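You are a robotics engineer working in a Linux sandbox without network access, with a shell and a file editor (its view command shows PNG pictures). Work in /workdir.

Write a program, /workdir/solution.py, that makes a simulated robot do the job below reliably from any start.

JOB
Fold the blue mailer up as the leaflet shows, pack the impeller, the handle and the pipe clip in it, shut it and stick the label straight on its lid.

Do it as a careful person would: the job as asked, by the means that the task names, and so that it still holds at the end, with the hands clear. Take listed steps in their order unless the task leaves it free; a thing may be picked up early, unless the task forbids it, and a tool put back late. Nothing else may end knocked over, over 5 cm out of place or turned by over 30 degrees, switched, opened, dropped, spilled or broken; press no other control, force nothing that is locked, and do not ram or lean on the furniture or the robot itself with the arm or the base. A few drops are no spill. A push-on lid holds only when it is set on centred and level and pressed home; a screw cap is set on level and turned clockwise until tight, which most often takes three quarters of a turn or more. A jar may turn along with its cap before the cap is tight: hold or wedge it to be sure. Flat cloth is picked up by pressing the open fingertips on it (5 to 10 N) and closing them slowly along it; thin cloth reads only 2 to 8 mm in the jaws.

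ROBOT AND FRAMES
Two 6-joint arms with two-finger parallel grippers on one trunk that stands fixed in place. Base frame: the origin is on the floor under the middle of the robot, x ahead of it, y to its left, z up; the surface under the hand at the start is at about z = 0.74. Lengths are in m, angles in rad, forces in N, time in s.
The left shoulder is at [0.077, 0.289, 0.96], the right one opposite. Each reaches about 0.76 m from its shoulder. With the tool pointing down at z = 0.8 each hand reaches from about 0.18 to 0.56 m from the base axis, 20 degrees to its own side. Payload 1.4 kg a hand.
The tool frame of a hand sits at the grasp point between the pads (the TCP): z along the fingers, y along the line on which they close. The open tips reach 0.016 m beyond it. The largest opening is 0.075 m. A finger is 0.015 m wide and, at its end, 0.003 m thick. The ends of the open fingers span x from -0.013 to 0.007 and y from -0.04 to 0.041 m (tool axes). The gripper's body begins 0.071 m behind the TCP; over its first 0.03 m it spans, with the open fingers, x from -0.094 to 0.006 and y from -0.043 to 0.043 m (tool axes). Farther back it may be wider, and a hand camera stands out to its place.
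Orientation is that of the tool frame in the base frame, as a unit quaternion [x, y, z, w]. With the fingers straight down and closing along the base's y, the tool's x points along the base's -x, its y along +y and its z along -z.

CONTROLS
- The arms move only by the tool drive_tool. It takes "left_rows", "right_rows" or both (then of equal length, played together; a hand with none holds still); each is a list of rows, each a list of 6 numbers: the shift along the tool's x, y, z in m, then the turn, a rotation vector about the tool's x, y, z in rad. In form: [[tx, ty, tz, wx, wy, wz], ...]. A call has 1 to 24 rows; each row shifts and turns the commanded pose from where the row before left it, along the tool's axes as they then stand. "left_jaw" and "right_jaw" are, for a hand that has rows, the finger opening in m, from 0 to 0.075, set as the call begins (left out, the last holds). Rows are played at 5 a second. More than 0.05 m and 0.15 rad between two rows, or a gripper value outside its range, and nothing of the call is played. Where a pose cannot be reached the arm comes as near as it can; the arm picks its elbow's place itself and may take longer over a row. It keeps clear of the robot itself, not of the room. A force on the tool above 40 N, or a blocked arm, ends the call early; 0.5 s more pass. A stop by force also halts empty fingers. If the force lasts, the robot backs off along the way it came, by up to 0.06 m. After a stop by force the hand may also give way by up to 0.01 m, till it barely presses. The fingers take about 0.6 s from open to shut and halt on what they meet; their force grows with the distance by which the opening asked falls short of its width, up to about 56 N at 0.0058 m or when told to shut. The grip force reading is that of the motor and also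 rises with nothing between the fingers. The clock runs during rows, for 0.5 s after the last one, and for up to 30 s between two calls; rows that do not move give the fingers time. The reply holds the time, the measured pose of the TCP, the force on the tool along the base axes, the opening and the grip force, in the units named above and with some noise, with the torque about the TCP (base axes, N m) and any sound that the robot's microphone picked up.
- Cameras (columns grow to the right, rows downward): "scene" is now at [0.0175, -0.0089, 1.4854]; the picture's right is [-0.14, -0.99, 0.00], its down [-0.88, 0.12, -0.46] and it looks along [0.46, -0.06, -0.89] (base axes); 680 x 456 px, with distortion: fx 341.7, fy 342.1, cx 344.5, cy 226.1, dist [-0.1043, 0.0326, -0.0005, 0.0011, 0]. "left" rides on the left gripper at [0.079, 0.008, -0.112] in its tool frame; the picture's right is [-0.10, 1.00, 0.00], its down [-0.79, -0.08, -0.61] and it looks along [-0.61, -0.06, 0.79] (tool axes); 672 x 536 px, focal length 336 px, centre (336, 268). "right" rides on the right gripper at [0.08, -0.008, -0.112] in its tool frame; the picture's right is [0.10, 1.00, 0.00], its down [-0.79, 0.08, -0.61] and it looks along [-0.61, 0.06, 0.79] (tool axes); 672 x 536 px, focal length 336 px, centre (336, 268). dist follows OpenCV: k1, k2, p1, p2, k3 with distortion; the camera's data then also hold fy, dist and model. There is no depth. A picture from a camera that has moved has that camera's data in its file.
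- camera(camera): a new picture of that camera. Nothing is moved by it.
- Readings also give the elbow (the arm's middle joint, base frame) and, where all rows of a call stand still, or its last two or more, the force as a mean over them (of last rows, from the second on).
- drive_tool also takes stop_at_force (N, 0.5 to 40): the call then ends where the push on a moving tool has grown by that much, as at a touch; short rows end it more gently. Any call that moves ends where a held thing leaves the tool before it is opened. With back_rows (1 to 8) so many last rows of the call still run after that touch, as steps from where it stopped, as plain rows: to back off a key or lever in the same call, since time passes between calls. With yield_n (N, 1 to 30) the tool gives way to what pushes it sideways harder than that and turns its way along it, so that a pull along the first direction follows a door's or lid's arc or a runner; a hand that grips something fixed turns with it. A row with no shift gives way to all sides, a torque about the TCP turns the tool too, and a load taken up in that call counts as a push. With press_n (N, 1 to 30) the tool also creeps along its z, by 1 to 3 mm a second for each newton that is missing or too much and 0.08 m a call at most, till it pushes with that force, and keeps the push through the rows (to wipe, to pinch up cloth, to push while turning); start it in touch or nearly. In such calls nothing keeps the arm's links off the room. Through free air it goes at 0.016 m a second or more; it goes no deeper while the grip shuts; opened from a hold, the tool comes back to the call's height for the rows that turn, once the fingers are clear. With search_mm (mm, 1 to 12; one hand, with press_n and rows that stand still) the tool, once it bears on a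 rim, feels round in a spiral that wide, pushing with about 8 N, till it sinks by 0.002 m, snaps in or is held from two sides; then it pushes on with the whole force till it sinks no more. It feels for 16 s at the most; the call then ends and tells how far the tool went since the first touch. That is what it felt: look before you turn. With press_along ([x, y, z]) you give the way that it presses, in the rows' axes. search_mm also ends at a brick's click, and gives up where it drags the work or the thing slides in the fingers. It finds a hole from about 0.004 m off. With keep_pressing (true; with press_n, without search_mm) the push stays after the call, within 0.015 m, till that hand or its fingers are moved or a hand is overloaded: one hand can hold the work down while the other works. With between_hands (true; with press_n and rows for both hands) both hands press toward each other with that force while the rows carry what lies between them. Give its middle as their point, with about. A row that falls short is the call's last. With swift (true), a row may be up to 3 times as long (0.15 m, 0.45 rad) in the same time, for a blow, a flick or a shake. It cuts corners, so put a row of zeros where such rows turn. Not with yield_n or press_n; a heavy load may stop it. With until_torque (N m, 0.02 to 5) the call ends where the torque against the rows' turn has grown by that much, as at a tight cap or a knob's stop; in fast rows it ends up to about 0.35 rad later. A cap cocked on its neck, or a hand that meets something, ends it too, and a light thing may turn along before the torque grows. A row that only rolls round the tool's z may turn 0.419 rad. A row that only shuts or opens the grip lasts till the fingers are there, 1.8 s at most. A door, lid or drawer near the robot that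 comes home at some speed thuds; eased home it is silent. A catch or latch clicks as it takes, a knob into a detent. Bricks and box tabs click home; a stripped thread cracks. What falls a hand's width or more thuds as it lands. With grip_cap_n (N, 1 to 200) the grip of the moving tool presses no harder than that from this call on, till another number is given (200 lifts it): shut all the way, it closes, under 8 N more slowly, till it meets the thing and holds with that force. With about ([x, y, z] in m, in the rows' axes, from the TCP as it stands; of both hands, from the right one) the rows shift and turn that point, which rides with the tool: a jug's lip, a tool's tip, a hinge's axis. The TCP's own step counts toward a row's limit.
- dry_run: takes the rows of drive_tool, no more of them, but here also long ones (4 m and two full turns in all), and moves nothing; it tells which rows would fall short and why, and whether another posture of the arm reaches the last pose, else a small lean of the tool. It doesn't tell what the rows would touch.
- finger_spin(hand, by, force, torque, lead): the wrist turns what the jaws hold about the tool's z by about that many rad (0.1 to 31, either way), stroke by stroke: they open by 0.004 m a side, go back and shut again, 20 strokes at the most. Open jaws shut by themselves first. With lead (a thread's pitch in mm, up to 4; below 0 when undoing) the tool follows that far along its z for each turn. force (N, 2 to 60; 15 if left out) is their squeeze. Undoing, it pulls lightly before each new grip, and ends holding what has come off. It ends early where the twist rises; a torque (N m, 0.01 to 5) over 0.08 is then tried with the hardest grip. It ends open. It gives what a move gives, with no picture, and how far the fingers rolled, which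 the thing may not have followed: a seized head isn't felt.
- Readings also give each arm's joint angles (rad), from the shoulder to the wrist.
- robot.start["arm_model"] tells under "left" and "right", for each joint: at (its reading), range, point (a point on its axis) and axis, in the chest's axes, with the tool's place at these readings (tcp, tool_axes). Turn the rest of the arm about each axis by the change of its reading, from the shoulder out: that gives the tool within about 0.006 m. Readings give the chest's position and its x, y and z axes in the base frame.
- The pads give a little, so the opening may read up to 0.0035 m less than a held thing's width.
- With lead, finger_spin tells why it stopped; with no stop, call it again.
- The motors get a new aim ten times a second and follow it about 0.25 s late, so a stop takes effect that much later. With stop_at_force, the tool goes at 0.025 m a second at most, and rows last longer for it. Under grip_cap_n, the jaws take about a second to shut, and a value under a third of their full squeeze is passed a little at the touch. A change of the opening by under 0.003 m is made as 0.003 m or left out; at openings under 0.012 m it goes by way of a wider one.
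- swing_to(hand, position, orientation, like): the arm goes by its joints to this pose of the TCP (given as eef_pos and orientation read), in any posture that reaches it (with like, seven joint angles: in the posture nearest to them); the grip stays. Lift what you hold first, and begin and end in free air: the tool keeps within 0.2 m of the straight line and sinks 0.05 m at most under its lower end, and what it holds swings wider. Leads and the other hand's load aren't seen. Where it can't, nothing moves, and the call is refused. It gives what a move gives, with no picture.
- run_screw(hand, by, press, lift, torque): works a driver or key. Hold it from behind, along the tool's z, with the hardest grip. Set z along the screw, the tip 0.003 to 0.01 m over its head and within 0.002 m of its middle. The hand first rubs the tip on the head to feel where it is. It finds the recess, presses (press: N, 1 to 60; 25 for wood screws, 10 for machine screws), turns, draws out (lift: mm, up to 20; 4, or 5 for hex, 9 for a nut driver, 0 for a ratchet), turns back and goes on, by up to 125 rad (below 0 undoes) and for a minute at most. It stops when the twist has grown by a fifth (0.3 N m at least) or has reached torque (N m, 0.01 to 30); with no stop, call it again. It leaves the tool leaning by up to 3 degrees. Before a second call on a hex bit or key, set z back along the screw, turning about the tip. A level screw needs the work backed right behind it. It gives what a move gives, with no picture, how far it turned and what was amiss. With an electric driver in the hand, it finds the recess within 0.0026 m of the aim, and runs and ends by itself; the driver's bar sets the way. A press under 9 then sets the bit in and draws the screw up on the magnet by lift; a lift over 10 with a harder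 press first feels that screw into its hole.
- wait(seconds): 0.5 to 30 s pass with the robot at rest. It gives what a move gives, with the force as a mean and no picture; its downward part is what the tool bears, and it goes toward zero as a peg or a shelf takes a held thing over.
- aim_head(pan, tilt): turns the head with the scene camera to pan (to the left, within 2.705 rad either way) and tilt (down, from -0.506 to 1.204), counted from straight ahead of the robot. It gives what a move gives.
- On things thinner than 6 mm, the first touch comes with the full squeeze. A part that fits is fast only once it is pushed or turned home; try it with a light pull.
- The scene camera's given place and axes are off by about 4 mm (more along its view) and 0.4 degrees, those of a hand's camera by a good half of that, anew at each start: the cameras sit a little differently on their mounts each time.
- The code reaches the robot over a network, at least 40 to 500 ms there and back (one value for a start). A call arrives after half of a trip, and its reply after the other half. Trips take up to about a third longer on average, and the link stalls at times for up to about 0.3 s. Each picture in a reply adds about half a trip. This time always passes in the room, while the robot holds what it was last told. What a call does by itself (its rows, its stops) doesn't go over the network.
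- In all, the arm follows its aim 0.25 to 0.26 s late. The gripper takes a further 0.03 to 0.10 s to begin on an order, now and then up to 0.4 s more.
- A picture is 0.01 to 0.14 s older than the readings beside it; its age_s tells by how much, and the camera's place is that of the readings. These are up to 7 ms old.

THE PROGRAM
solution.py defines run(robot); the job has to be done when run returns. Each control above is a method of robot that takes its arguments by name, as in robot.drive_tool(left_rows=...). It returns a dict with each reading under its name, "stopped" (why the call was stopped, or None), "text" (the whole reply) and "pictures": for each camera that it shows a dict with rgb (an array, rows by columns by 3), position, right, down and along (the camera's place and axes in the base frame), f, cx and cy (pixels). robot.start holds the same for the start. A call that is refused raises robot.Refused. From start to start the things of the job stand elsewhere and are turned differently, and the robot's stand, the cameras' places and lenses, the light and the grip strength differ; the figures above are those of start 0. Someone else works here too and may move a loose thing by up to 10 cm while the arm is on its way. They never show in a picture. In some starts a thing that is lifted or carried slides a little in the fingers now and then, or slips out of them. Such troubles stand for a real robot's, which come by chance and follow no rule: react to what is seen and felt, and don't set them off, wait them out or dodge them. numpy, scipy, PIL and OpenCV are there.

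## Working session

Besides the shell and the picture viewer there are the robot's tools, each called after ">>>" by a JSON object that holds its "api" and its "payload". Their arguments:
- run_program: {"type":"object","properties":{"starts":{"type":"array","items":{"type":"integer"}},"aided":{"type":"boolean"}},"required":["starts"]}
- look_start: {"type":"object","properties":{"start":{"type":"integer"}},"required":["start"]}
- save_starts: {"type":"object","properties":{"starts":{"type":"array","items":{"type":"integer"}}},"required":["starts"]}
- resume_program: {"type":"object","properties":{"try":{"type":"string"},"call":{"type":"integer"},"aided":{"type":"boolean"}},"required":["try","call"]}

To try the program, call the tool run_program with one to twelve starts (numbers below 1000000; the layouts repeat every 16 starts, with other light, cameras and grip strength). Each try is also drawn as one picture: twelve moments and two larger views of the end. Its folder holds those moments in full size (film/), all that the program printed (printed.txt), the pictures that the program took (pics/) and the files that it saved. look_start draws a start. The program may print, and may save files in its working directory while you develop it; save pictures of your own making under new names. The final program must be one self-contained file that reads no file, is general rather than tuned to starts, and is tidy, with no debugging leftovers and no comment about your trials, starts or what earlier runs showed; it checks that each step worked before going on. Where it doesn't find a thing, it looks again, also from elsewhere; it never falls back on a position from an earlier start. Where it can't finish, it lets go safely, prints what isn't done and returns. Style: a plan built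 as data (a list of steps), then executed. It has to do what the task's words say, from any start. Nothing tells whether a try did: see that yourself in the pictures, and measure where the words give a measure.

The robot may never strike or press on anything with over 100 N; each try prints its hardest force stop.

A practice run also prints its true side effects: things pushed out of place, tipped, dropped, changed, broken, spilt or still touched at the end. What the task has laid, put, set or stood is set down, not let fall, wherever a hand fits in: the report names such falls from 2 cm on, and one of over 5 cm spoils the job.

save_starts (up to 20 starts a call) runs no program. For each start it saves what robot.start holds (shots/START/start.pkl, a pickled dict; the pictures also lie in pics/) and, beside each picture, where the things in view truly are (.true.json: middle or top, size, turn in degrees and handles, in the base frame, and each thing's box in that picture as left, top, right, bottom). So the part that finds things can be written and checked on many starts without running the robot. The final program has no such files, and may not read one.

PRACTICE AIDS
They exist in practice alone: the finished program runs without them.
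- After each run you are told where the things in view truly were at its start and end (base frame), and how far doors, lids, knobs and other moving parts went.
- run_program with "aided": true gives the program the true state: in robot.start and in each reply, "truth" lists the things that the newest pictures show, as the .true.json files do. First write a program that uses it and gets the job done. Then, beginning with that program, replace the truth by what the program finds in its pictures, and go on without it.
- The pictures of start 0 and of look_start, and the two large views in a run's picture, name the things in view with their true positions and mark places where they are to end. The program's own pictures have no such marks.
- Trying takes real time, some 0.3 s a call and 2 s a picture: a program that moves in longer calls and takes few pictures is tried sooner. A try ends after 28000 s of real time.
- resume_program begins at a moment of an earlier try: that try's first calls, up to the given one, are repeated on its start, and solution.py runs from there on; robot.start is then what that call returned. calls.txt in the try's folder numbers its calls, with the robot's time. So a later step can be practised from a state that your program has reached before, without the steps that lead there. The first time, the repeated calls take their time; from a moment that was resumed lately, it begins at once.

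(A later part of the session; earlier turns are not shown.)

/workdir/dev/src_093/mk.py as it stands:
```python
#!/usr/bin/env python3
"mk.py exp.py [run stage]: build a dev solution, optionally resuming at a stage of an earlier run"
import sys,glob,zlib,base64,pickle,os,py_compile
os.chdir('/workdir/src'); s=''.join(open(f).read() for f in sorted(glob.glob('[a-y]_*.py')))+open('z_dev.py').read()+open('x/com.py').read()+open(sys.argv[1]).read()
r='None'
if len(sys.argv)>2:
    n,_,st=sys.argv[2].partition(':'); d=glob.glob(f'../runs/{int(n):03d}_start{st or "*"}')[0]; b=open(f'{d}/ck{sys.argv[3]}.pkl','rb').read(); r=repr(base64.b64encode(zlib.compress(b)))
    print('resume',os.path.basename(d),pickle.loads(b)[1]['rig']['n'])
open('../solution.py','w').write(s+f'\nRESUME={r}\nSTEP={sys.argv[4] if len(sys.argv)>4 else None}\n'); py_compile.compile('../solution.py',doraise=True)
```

View /tmp/m.png

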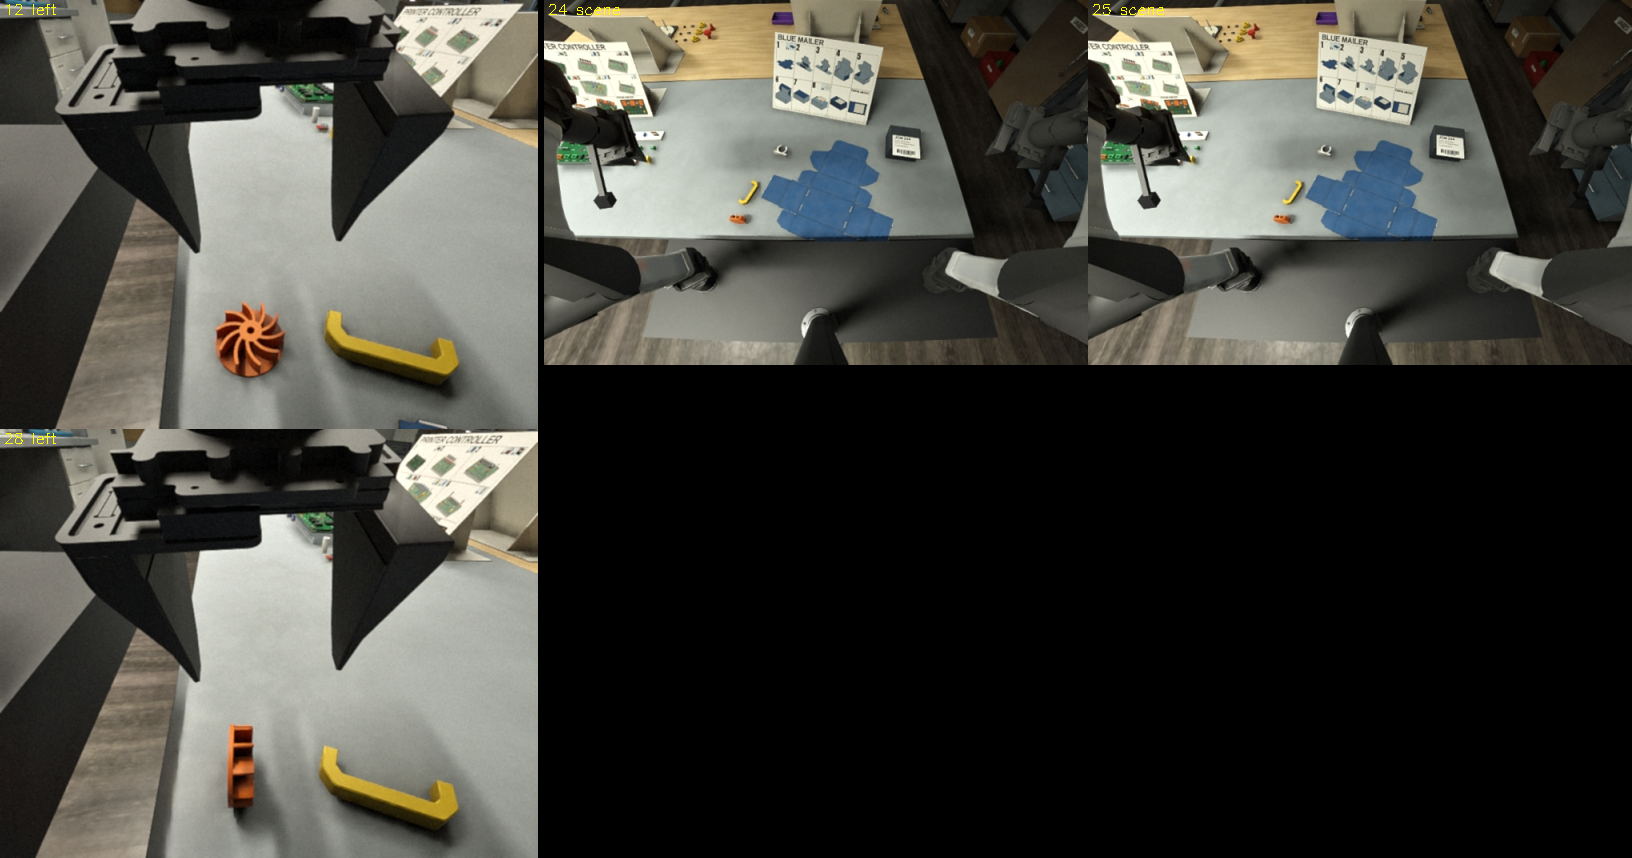

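```bash
cd /workdir/src; wc -l *.py x/com.py; cat mk.py; cat z_dev.py
```

```text
    91 a_geom.py
   174 b_arm.py
    94 c_model.py
   388 d_track.py
   175 d_xfind.py
   187 e_rig.py
   517 f_fold.py
   206 g_parts.py
   186 g_shove.py
   181 h_shut.py
   170 i_label.py
   167 j_plan.py
     9 mk.py
    82 mock.py
    16 rect.py
    19 sh.py
   111 z_dev.py
     0 x/com.py
  2773 total
#!/usr/bin/env python3
"mk.py exp.py [run:start:call[:step] ...]: build a dev solution, optionally resuming at stages of earlier runs"
import sys,glob,zlib,base64,pickle,os,py_compile
os.chdir('/workdir/src'); s=''.join(open(f).read() for f in sorted(glob.glob('[a-y]_*.py')))+open('z_dev.py').read()+open('x/com.py').read()+open(sys.argv[1]).read()
r=[]
for a in sys.argv[2:]:
    n,st,call,*k=a.split(':'); d=f'../runs/{int(n):03d}_start{st}'; b=open(f'{d}/ck{call}.pkl','rb').read(); r.append((base64.b64encode(zlib.compress(b)),int(k[0]) if k else None))
    print('resume',os.path.basename(d),pickle.loads(b)[1]['rig']['n'],'step',pickle.loads(b)[0])
open('../solution.py','w').write(s+f'\nRESUME={r!r}\n'); py_compile.compile('../solution.py',doraise=True)
# ---- dev harness
import pickle, traceback, zlib, base64, time
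import builtins
LOG=open('log.txt','w')
def print(*a):
    builtins.print(*a,file=LOG,flush=True)
    if MOCK or str(a[0]).startswith(('EXC','END')): builtins.print(*a)
MOCK=False
np.set_printoptions(precision=1, suppress=True, linewidth=200)
TN={'front wall':'front','back wall':'back','lid':'lid','tuck flap':'tuck'}
for _s in HANDS: TN.update({f'{_s} outer wall':f'{_s} outer',f'{_s} wall top':f'{_s} top',f'{_s} inner wall':f'{_s} inner',f'{_s} front ear':f'{_s} front ear',f'{_s} back ear':f'{_s} back ear',f'{_s} lid wing':f'{_s} wing'})
def short(n): return ''.join(w[0] for w in n.split()) if ' ' in n else n
class DevRig(Rig):
    seed=False; clicks=0
    def __init__(s,robot):
        super().__init__(robot); s.truth={}; s.n=0; s.t=0; s.fresh={}; s.note(robot.start)
    def note(s,r):
        s.t=r.get('t',s.t)
        if r.get('truth'): s.fresh={}
        for t in r.get('truth',[]):
            s.truth[t['name']]=t
            if t['name'][12:] in TN and 'now' in t: s.fresh[TN[t['name'][12:]]]=t['now']
        T={t['name']:t for t in r.get('truth',[])}
        if T and 'blue mailer' not in T and 'blue mailer lid' in T and abs(T['blue mailer lid'].get('now',0)-90)<5 and 'blue mailer front wall' in T:
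            c,f=(np.array(T['blue mailer '+n]['centre']) for n in('lid','front wall')); s.truth['blue mailer']=dict(centre=c,yaw=round(np.arctan2(*(c-f)[1::-1])/DEG)-90,tilt=0)
        x=[l for l in r['text'].split('\n') if l and not l.startswith(('left_','right_','chest','head','t:','taken')) and 'joints allow' not in l and 'stops so far' not in l]
        if x or r['stopped']: print('  !!',s.n,str(x)[:170])
    def call(s,control,**a):
        r=super().call(control,**a); s.n+=1; s.note(r)
        if control=='camera': s.pic=r['pictures'][a['camera']]
        return r
    def state(rig): return dict(arms={h:rig.arms[h].__dict__ for h in HANDS},mailer={n:v for n,v in rig.mailer.__dict__.items() if n!='arms'},things={t.name:t.pose for t in (*rig.parts.values(),rig.label)},pinch=getattr(rig,'pinch',None) and rig.pinch.__dict__,rig={n:v for n,v in rig.__dict__.items() if n not in('robot','pic','arms','mailer','parts','label','pinch')})
    def reseed(s,pos=False):
        m=s.truth['blue mailer']; k=s.mailer
        d=np.r_[m['centre'][:2],(m['yaw']+90)*DEG]-k.x[:3]
        if pos or np.abs(d[:2]).max()>0.012 or abs(d[2])>3*DEG: k.x[:3]+=d; k.shaken(4,1.5)
        for n,a in s.fresh.items(): k.expect(n,a,1.5)
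    def picture(s,c,*h):
        if s.seed: s.reseed()
        v=super().picture(c,*h); s.view=None
        pickle.dump((c,s.pic,s.state(),s.fresh),open(f'look{s.n:03d}.pkl','wb'))
        return v
    def look(s,c,*h):
        n=s.n+1
        try: super().look(c,*h)
        finally:
            j,a,k,m=s.odd
            if j>0.012 or a<0.85 or k<0.6*m: print(f'  look{n} {c} {k}/{m} jump {j*1e3:.0f} agree {a:.2f}')
    def measure(s,name,likely,*a):
        r=super().measure(name,likely,*a); s.show(f"  measure {name} likely {likely:.0f} -> {'None' if r is None else '%.1f+-%.1f'%(r,s.mailer.doubt(name))} true {s.fresh.get(name,'?')}"); return r
    def show(s,tag,*hs):
        o=f'{tag} #{s.n} '
        for h in hs: o+=f"{h[0]}:{s.where(h)} F{np.round(s.arms[h].force@s.mailer.frame[:3,:3]).astype(int)} j{s.arms[h].jaw*1000:.1f}/{getattr(s.arms[h],'squeeze',0):.0f} "
        m=s.truth.get('blue mailer')
        b=m and (round(m['centre'][0]*500),round(m['centre'][1]*500),m['yaw'],m['tilt'],*np.round(s.mailer.x[:2]*300))
        if m and b!=s.__dict__.get('lastbox'): s.lastbox=b; o+=f"box({m['centre'][0]*1000:.0f},{m['centre'][1]*1000:.0f},{m['yaw']+90:.0f}{',t%d'%m['tilt'] if m['tilt'] else ''}) "+f"e({s.mailer.x[0]*1e3-m['centre'][0]*1e3:.0f},{s.mailer.x[1]*1e3-m['centre'][1]*1e3:.0f},{s.mailer.x[2]/DEG-m['yaw']-90:.0f}) "
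        said=s.__dict__.setdefault('said',{}); new={n:a for n,a in sorted(s.fresh.items()) if abs(a-said.get(n,0))>1.5}; said.update(new)
        o+=' '.join(f'{short(n)}={a:.0f}' for n,a in new.items())
        print(o)
def restore(st,robot=None):
    rig=DevRig.__new__(DevRig); rig.robot=robot
    rig.arms={h:Arm.__new__(Arm) for h in HANDS}; rig.mailer=Tracker.__new__(Tracker)
    for h in HANDS: rig.arms[h].__dict__.update(st['arms'][h]); rig.arms[h].limits[2,0]=STRAIGHT_ELBOW
    rig.taken_from=rig.pinch=None; rig.mailer.holder=None; rig.mailer.laden={'base'} if st['rig'].get('stage',0)>34 else set(); rig.mailer.settled=set(st['rig'].get('locked',()))|{n for n in CREASES if 'ear' in n and st['mailer']['x'][ANGLE[n]]>80*DEG}; rig.home=(*st['mailer']['x'][:2],st['mailer']['x'][2]/DEG); rig.mailer.__dict__.update(st['mailer'],arms=rig.arms); rig.parts,rig.label=make_parts(),make_label(); rig.__dict__.update(st['rig'])
    for t in (*rig.parts.values(),rig.label): t.pose=st.get('things',{}).get(t.name)
    if st.get('pinch'): rig.pinch=Pinch.__new__(Pinch); rig.pinch.__dict__.update(st['pinch'])
    rig.mailer.seen_at={h:v if type(v) is tuple else (v,rig.arms[h].load) for h,v in rig.mailer.seen_at.items()}; return rig
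class Stop(BaseException): pass
def stop(rig): raise Stop
def run(robot):
    global recover
    k0=0
    if RESUME:
        opts=[(*pickle.loads(zlib.decompress(base64.b64decode(b))),k) for b,k in RESUME]
        k0,st,k=min(opts,key=lambda o:abs(o[1]['rig']['t']-robot.start['t'])); rig=restore(st,robot); k0=k0 if k is None else k
    else: rig=DevRig(robot)
    if type(robot).__name__=='Mock': robot.attach(rig)
    skip=[k0]; rig.stage=k0
    def wrap(k,f):
        def step(rig,*a):
            if k<skip[0]: return
            skip[0]=0; rig.stage=k; rig.step=f.__name__
            print('==',k,f.__name__,*[x for x in a if len(str(x))<12],f'@{rig.n} t={rig.t:.0f}',*[f'{h[0]}-res {(m.sent-m.q-m.load)*1e3}' for h,m in rig.arms.items() if np.abs(m.sent-m.q-m.load).max()>0.042])
            pickle.dump((k,rig.state()),open(f'ck{rig.n}.pkl','wb'))
            try: f(rig,*a)
            except Trouble as e:
                print('EXC',k,f'@{rig.n}',str(e)[:110],[f.name for f in traceback.extract_tb(e.__traceback__)][1:4]); raise
        return step
    count=iter(range(999)); plan=[(aim,[(wrap(next(count),f),*a) for f,*a in steps]) for aim,steps in DEV]
    try: carry_out(rig,plan)
    except Stop: pass
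    except Exception as e: print('EXC',repr(e),[(f.name,f.lineno) for f in traceback.extract_tb(e.__traceback__)][1:])
    print('END',rig.stage,rig.n)
def upto(name,nth=0,extra=()):
    "PLAN cut before the nth step of that name"
    out=[]
    for aim,steps in PLAN:
        for i,(f,*a) in enumerate(steps):
            if f.__name__==name:
                if nth==0: return out+[(aim,steps[:i]+list(extra)+[(stop,)])]
                nth-=1
        out.append((aim,steps))
def _lab(s):
    t=s.truth['label']; m=s.truth['blue mailer']; p=carry(inverse(pose((*m['centre'][:2],TABLE),about('z',m['yaw']+90))),np.array(t['centre']))*1e3
    return f"L{p.round()} yaw{t['yaw']-m['yaw']:.0f} t{t['tilt']} z{t.get('foot_top_z')} f{s.truth.get('label feeder',{}).get('centre')}"
DevRig.lab=_lab
def _part(s,p):
    p=s.parts[p] if type(p) is str else p; s.last=p.name
    t=s.truth[p.name]; c=np.array(t['centre']); m=s.truth['blue mailer']; b=carry(inverse(pose((*m['centre'][:2],TABLE),about('z',m['yaw']+90))),c)*1e3
    return f"T{(b if abs(b[1])<100 else c*1e3).round()} y{t['yaw']:.0f} t{t['tilt']} "+(f"e{(p.pose[:2,3]-c[:2])*1e3}" if p.pose is not None else '')
DevRig.part=_part
```

```bash
cd /workdir/src; cat h_shut.py
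```

```text
# ---------------------------------------------------------------- shutting

SHUTTING_PLACE = 0.395, 0.02, 30


def grip_wall(rig, hand):
    """Hold the box by the front end of a side wall."""
    def place(up):
        return rig.spot(hand, -25 - up / 4, 85, 49 + up, 0, 42, -1)

    arm = rig.arms[hand]
    rig.move(hand, [beside(rig, hand, place(90), 0, 40, 0), place(50)], jaw=36, settle=1)
    rig.look(hand)
    rig.move(hand, [place(30), place(0)], step=10, settle=2)
    rig.move(hand, place(0), jaw=7, rest=5)
    rig.show("wall gripped", hand)
    if arm.jaw < 8 * MM or arm.squeeze < 10:
        raise Trouble(f"the {hand} hand has missed the side wall")
    bear_down(rig, hand, 6)
    rig.mailer.shaken(2, 1)
    rig.look(hand)
    rig.mailer.ride(hand)


def fold_tuck(rig, hand):
    """Swing the tuck flap level in a pinch."""
    s = SIGN[hand]
    grip = pose(np.array([270, s * 48, 0]) * MM, about("y", 90) @ aim(hand, 90, 55))

    def place(tuck, lid, back=0):
        return rig.mailer.posed("tuck", tuck, lid) @ grip @ pose((0, 0, -back * MM))

    def now(back):
        return place(rig.mailer.angle("tuck"), rig.mailer.angle("lid"), back)

    if rig.mailer.angle("tuck") > 35:
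        return
    rig.move(hand, [now(110), now(55)], jaw=40, settle=1)
    rig.look(hand)
    rig.move(hand, now(0), step=10, settle=1)
    rig.move(hand, now(0), jaw=0, rest=5)
    rig.move(hand, [place(a, -a / 20) for a in range(10, 101, 9)], force=-UP, swing=5)
    rig.call("camera", camera=hand); rig.show("level", hand)
    rig.wait(5)
    rig.move(hand, [place(a, -2) for a in (85, 70, 55)], swing=5)
    rig.move(hand, place(55, -2), jaw=30, rest=3)
    rig.move(hand, place(55, -2, 70), step=12)
    rig.move(hand, rig.spot(hand, 0, 170, 200, 45, 20, 20))
    rig.mailer.expect("lid", 0, 6)
    kept = rig.measure("tuck", settles(96), -5, 115, hand, "scene")
    if kept is not None and kept < 35:
        raise Trouble("the tuck flap hasn't taken its fold")


def fold_wing(rig, hand):
    """Swing a lid wing under the tuck flap, until it rests square to the lid."""
    def attitude(b):
        return np.interp(b, [30, 110], [0, -25]), np.interp(b, [30, 110], [14, 0]), 66

    arc = Arc(rig, hand, hand + " wing", 171, SIGN[hand] * 125, 6, attitude)
    top, kept = 156, rig.mailer.angle(arc.name)
    if kept > 88.5:
        return
    for _ in range(4):
        start = min(60, kept - 18)
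        rig.move(hand, [beside(rig, hand, arc.place(start), 0, out, up) for out, up in ((70, 40), (48, 12))], jaw=0, settle=1)
        rig.look(hand)
        rig.move(hand, arc.place(start), step=10, settle=1)
        reached = arc.follow(start, top)
        rig.wait(6)
        arc.back_to(reached, 65)
        rig.move(hand, [arc.place(50, 30), rig.spot(hand, -10, 125, 215, 90, 5, -15)])
        rig.mailer.shaken(2, 1)
        rig.mailer.expect("lid", rig.mailer.angle("lid"), 5)
        kept = rig.measure(arc.name, settles(reached), -12, 110, hand, "scene")
        if kept is None:
            kept = settles(reached)
        if kept > 88.5:
            return
        top = min(168, reached + (91.5 - kept) / 0.7) if kept > 60 else top
    raise Trouble(f"the {arc.name} springs back to {kept:.0f} degrees")


def on_ridge(rig, hand, out, up):
    """The pose that has one fingertip on a side wall's ridge and the other against the wall."""
    return rig.spot(hand, -out / 3, 89 + out, 63 + up, 0, 28, np.interp(out, (32, 75), (70, 50)))


def pin_box(rig, hand):
    """Hold the box down by the outer edge of a side wall, where the fingers are clear of the lid's wing."""
    rig.travel(hand, on_ridge(rig, hand, 75, 70), jaw=18)
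    rig.move(hand, on_ridge(rig, hand, 32, 12), settle=1)
    rig.look(hand)
    rig.move(hand, on_ridge(rig, hand, 8, 7), step=8, settle=2)
    rig.move(hand, on_ridge(rig, hand, -4, 7), step=3, settle=1)
    rig.call("camera", camera=hand); rig.show("near", hand)
    rig.move(hand, [on_ridge(rig, hand, -5, 0)] * 3, step=3, force=np.outer((3, 7, 11), -UP), rest=4)
    rig.mailer.shaken(3, 1.5)
    rig.look(hand)
    rig.show("pinned", hand)
    if rig.where(hand)[2] < 52:
        raise Trouble("the fingers have slipped off the side wall")


def unpin_box(rig, hand):
    rig.move(hand, [rig.arms[hand].goal, on_ridge(rig, hand, 3, 12)], step=4, force=[-3 * UP, (0, 0, 0)])
    rig.move(hand, on_ridge(rig, hand, 75, 70), step=15)
    rig.mailer.shaken(3, 1.5)
    park(rig, hand)


def roof(rig, lid, tuck):
    """The fingertips' places on the tuck flap and on the lid, with these two creases at these angles."""
    return (carry(rig.mailer.posed("tuck", tuck, lid), np.array([278, 0, -1.5]) * MM),
            carry(rig.mailer.posed("lid", lid), np.array([186, 0, -1.5]) * MM))


def is_shut(rig):
    return rig.mailer.angle("lid") > 85


def shut_lid(rig, hand):
    """With a finger on the lid and one on the tuck flap, fold the flap under and lead it in behind the front wall."""
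    arm, shift = rig.arms[hand], np.zeros(3)

    def place(tip, pitch, beside):
        return pose(tip + rig.along(cos(pitch), 0, sin(pitch)) * beside * MM,
                    rig.mailer.frame[:3, :3] @ aim(hand, 90, 25, -pitch))

    def astride_roof(lid, tuck, jaw=None):
        near, far = roof(rig, lid, tuck)
        span = np.linalg.norm(far - near)
        jaw = jaw or span / MM
        return place(near, max(-24, np.arcsin((far - near)[2] / span) / DEG), jaw / 2), jaw

    def lead(target, jaw, force):
        rig.move(hand, pose(shift) @ target, step=5, swing=4, jaw=jaw, force=-force * UP)
        shift[:] = np.clip(shift + 0.5 * (target - arm.tip)[:3, 3], -0.012, 0.012)

    def see(lid, tuck):
        rig.mailer.shaken(1.5, 0.7)
        rig.mailer.expect("lid", lid, 5)
        rig.mailer.expect("tuck", tuck, 7)
        rig.mailer.update(rig.picture(OTHER[hand]))
        rig.show(f"roof {lid} {tuck} seen {rig.mailer.angle('lid'):.0f} {rig.mailer.angle('tuck'):.0f}+-{rig.mailer.doubt('tuck'):.1f} {shift*1e3}", hand)
        return rig.mailer.angle("tuck")

    def start():
        return astride_roof(rig.mailer.angle("lid"), rig.mailer.angle("tuck"), 72)[0]

    if is_shut(rig):
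        return
    rig.move(hand, [beside(rig, hand, start(), 0, 60, 50), raised(start(), 35)], jaw=72, settle=1)
    rig.look(hand)
    rig.move(hand, raised(start(), 8), settle=2)
    low = np.clip(rig.mailer.angle("lid"), 18, 40)
    for lid, tuck in np.linspace((rig.mailer.angle("lid"), rig.mailer.angle("tuck")), (low, 100), 5)[1:]:
        lead(*astride_roof(lid, tuck, 72), tuck / 40)
        rig.picture("right"); rig.show(f"lead {lid:.0f} {tuck:.0f} {shift*1e3}", hand)
    for tuck in (104, 114, 125):
        lead(*astride_roof(low, tuck), 2.5)
        rig.picture("right"); rig.show(f"close {tuck} {shift*1e3}", hand)
    way = [(lid, *astride_roof(lid, 125)) for lid in (27, 36, 44, 51, 58, 64) if lid > low]
    down = [(place(roof(rig, lid, 90)[1], pitch, -jaw / 2), jaw) for lid, pitch, jaw in
            ((68, 18, 46), (73, 8, 60), (80, 5, 74), (87, 5, 74), (94, 5, 74), (94, 5, 74))]
    jaw = way[0][2]
    for lid, target, _ in way:
        lead(target, jaw, 2)
        if see(lid, 125) < 118 and lid < 50:
            jaw -= 5
    for target, jaw in down:
        lead(target, jaw, 3.5)
        rig.picture("right"); rig.show(f"down {shift*1e3}", hand)
    rig.wait(8)
    rig.move(hand, [raised(arm.tip, 20), raised(arm.tip, 90)], step=8)
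    park(rig, hand)
    rig.mailer.expect("tuck", 90, 7)
    rig.measure("lid", 89, 30, 95, OTHER[hand], "scene")
    rig.show(f"shut {rig.mailer.angle('lid'):.0f} {rig.mailer.angle('tuck'):.0f}")
    if not is_shut(rig):
        raise Trouble("the lid doesn't stay shut")
```

```bash
cd /workdir/src; cat j_plan.py
```

```text
# ---------------------------------------------------------------- the plan

def find_mailer(rig):
    """Search the flat blank all over the table."""
    for pan in (0, -0.25, 0.25):
        rig.call("aim_head", pan=pan, tilt=1.08)
        fit = rig.mailer.relocate(rig.picture("scene"), np.arange(0.22, 0.66, 0.06), np.arange(-0.32, 0.2, 0.06), range(0, 360, 30))
        if fit > 0.85 and rig.mailer.update(rig.picture("scene"))[1].sum() > 100:
            return
    raise Trouble("the mailer is nowhere to be seen")


def find_label(rig):
    """Look for the label with the head's camera, then with the right hand's from several places."""
    if rig.label.search(rig.picture("scene"), (0.38, -0.38), 0.23):
        return
    for x, y in ((0.36, -0.42), (0.36, -0.28), (0.26, -0.36)):
        rig.travel("right", pose((x, y, 0.98), aim("right", 0, 0)), jaw=75)
        if rig.label.search(rig.picture("right"), (x + 0.1, y), (0.2, 0.16)):
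            return park(rig, "right")
    raise Trouble("the label is nowhere to be seen")


def look_round(rig):
    for hand in HANDS:
        park(rig, hand)
    find_mailer(rig)
    find_label(rig)
    for part in rig.parts.values():
        find_part(rig, part)
    rig.show(f"found {rig.label.score:.2f} {[round(float(p.score),2) for p in rig.parts.values()]}")


def step_back(rig):
    for hand in HANDS:
        park(rig, hand)
    rig.look("scene")
    rig.show("back")


def left_of_feeder(rig, least, gap):
    """The nearest y, from least on, that is a gap left of the feeder."""
    corners = np.c_[oblong(OVERHANG, OVERHANG + 120, 60), np.zeros(4)] * MM
    return max(least, carry(rig.label.pose, corners)[:, 1].max() + gap)


def lay_out(rig):
    """Square the flat blank to the robot, near enough for both hands."""
    if rig.mailer.angle("back") < 12:
        shove(rig, 0.325, left_of_feeder(rig, 0.02, 0.26), 0)


def move_on(rig):
    """Make room in front of the blank."""
    if rig.mailer.angle("front") < 40:
        shove(rig, 0.42, left_of_feeder(rig, 0.075, 0.26), 0, (14, 4))


def fetch(rig):
    """Bring the mailer back if it has strayed from its place: by a wall, if one stands free."""
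    if rig.home is None or rig.is_home(28, 9):
        return
    if rig.mailer.angle("front") < 40 or rig.mailer.angle("lid") > 30:
        return shove(rig, *rig.home, (18, 6))
    hand = "left" if rig.mailer.x[1] + rig.home[1] > 0.2 else "right"
    take, leave = (grip_wall, let_wall_go) if rig.mailer.angle("tuck") > 35 else (hold_front, let_front_go)
    park(rig, OTHER[hand])
    rig.travel(hand, rig.spot(hand, -70, 150, 170, 80, 15, 10), jaw=40)
    take(rig, hand)
    carry_box(rig, hand, *rig.home)
    leave(rig, hand)
    park(rig, hand)


def make_way(rig):
    """Make room for the right hand between the blank and the feeder."""
    carry_box(rig, "left", 0.41, min(0.23, left_of_feeder(rig, 0.2, 0.385)))


PLAN = [
    ("finding the things", [(look_round,)]),
    *[(f"putting the {name} aside", [(clear_away, name)]) for name in HANDLING],
    ("raising the back wall", [
        (step_back,), (lay_out,), (prise_wing, "left"), (lift_back, "left"), (raise_back, "left")]),
    ("flattening the lid's wing", [(flatten_wing, "left")]),
    ("folding the left side wall", [
        (step_back,), (move_on,), (raise_front, "right"), (hold_front, "right"), (right_back, "left"),
        (fold_ear, "left", "back"), (fold_ear, "left", "front"), (right_back, "left"),
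        (curl_wall, "left", 137, 18), (wipe_wall, "left"), (lock_wall, "left")]),
    ("folding the right side wall", [
        (hold_wall, "left"), (let_front_go, "right"), (make_way,),
        (fold_ear, "right", "back"), (fold_ear, "right", "front"),
        (curl_wall, "right", 90, 15), (wipe_wall, "right"), (lock_wall, "right")]),
    ("setting the box ready", [
        (let_wall_go, "right"), (park, "right"), (hold_wall, "left"), (carry_box, "left", 0.425, 0.06),
        (let_wall_go, "left"), (step_back,)]),
    *[(f"packing the {name}", [(pack, name)]) for name in HANDLING],
    ("folding the tuck flap and the right wing", [
        (fetch,), (grip_wall, "left"), (fold_tuck, "right"), (fold_wing, "right"), (let_wall_go, "left")]),
    ("folding the left wing", [
        (grip_wall, "right"), (fold_wing, "left"), (park, "left"), (carry_box, "right", *SHUTTING_PLACE), (let_wall_go, "right")]),
    ("shutting the lid", [(pin_box, "right"), (shut_lid, "left"), (unpin_box, "right")]),
    ("laying the label on the lid", [(take_label,), (lay_label,)]),
    ("pressing the label down", [(press_label,)]),
]
TRIES = 4


# ---------------------------------------------------------------- carrying it out

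def withdraw(rig, hand):
    """Put back the part that a hand holds, open it and draw it out the way its fingers point."""
    arm = rig.arms[hand]
    if hand == "left" and rig.taken_from is not None and arm.jaw > 5 * MM:
        height = max(90, (arm.tip[2, 3] - TABLE) / MM)
        rig.move(hand, [pose((*place[:2, 3], TABLE + height * MM), place[:3, :3]) for place in (arm.tip, rig.taken_from)])
        set_down(rig, rig.taken_from)
    if arm.tip[2, 3] < 1.0 and not (hand == "right" and rig.pinch):
        rig.move(hand, arm.tip, jaw=np.clip(arm.jaw / MM + 10, 25, 75), grip_cap_n=200, rest=4)
        rig.move(hand, arm.goal @ pose((0, 0, -0.07)), step=10)
        rig.move(hand, pose((*arm.goal[:2, 3], max(0.97, arm.goal[2, 3])), arm.goal[:3, :3]))


def stand_clear(rig):
    """Let go safely and take both hands out of the way, the one that holds the mailer last."""
    hands = sorted(HANDS, key=lambda hand: hand == rig.mailer.holder)
    rig.mailer.ride(None)
    for action, hand in product((withdraw, park), hands):
        with suppress(Trouble):
            action(rig, hand)
    rig.taken_from = None


def take_stock(rig):
    """See afresh where the mailer is and how its panels stand."""
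    mailer = rig.mailer
    for name in CREASES:
        if name not in mailer.settled:
            mailer.expect(name, settles(mailer.angle(name)) if mailer.angle(name) > 100 else mailer.angle(name), 6)
    rig.find_again(0.06, 15)
    for hand in rig.free_hands if mailer.angle("back") > 12 else ():
        with suppress(Trouble):
            rig.travel(hand, rig.spot(hand, -20, 170, 215, 80, 5, -15), jaw=75)
            rig.look(hand)
            park(rig, hand)
    rig.show("stock "+" ".join(f"{short(n)}{mailer.angle(n):.0f}/{rig.fresh.get(n,'?')}" for n in CREASES))


def carry_out(rig, plan):
    """Do the stages in turn. After a trouble, let go, look and take the stage up again."""
    for done, (purpose, steps) in enumerate(plan):
        for attempt in range(TRIES):
            try:
                if attempt and done:
                    take_stock(rig)
                    fetch(rig)
                for step, *arguments in steps:
                    step(rig, *arguments)
                break
            except Trouble as trouble:
                print(f"Trouble in {purpose}: {trouble}.")
                stand_clear(rig)
        else:
            return print("Not done: " + "; ".join(purpose for purpose, _ in plan[done:]) + ".")
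    print("The mailer is folded, packed, shut and labelled.")
```

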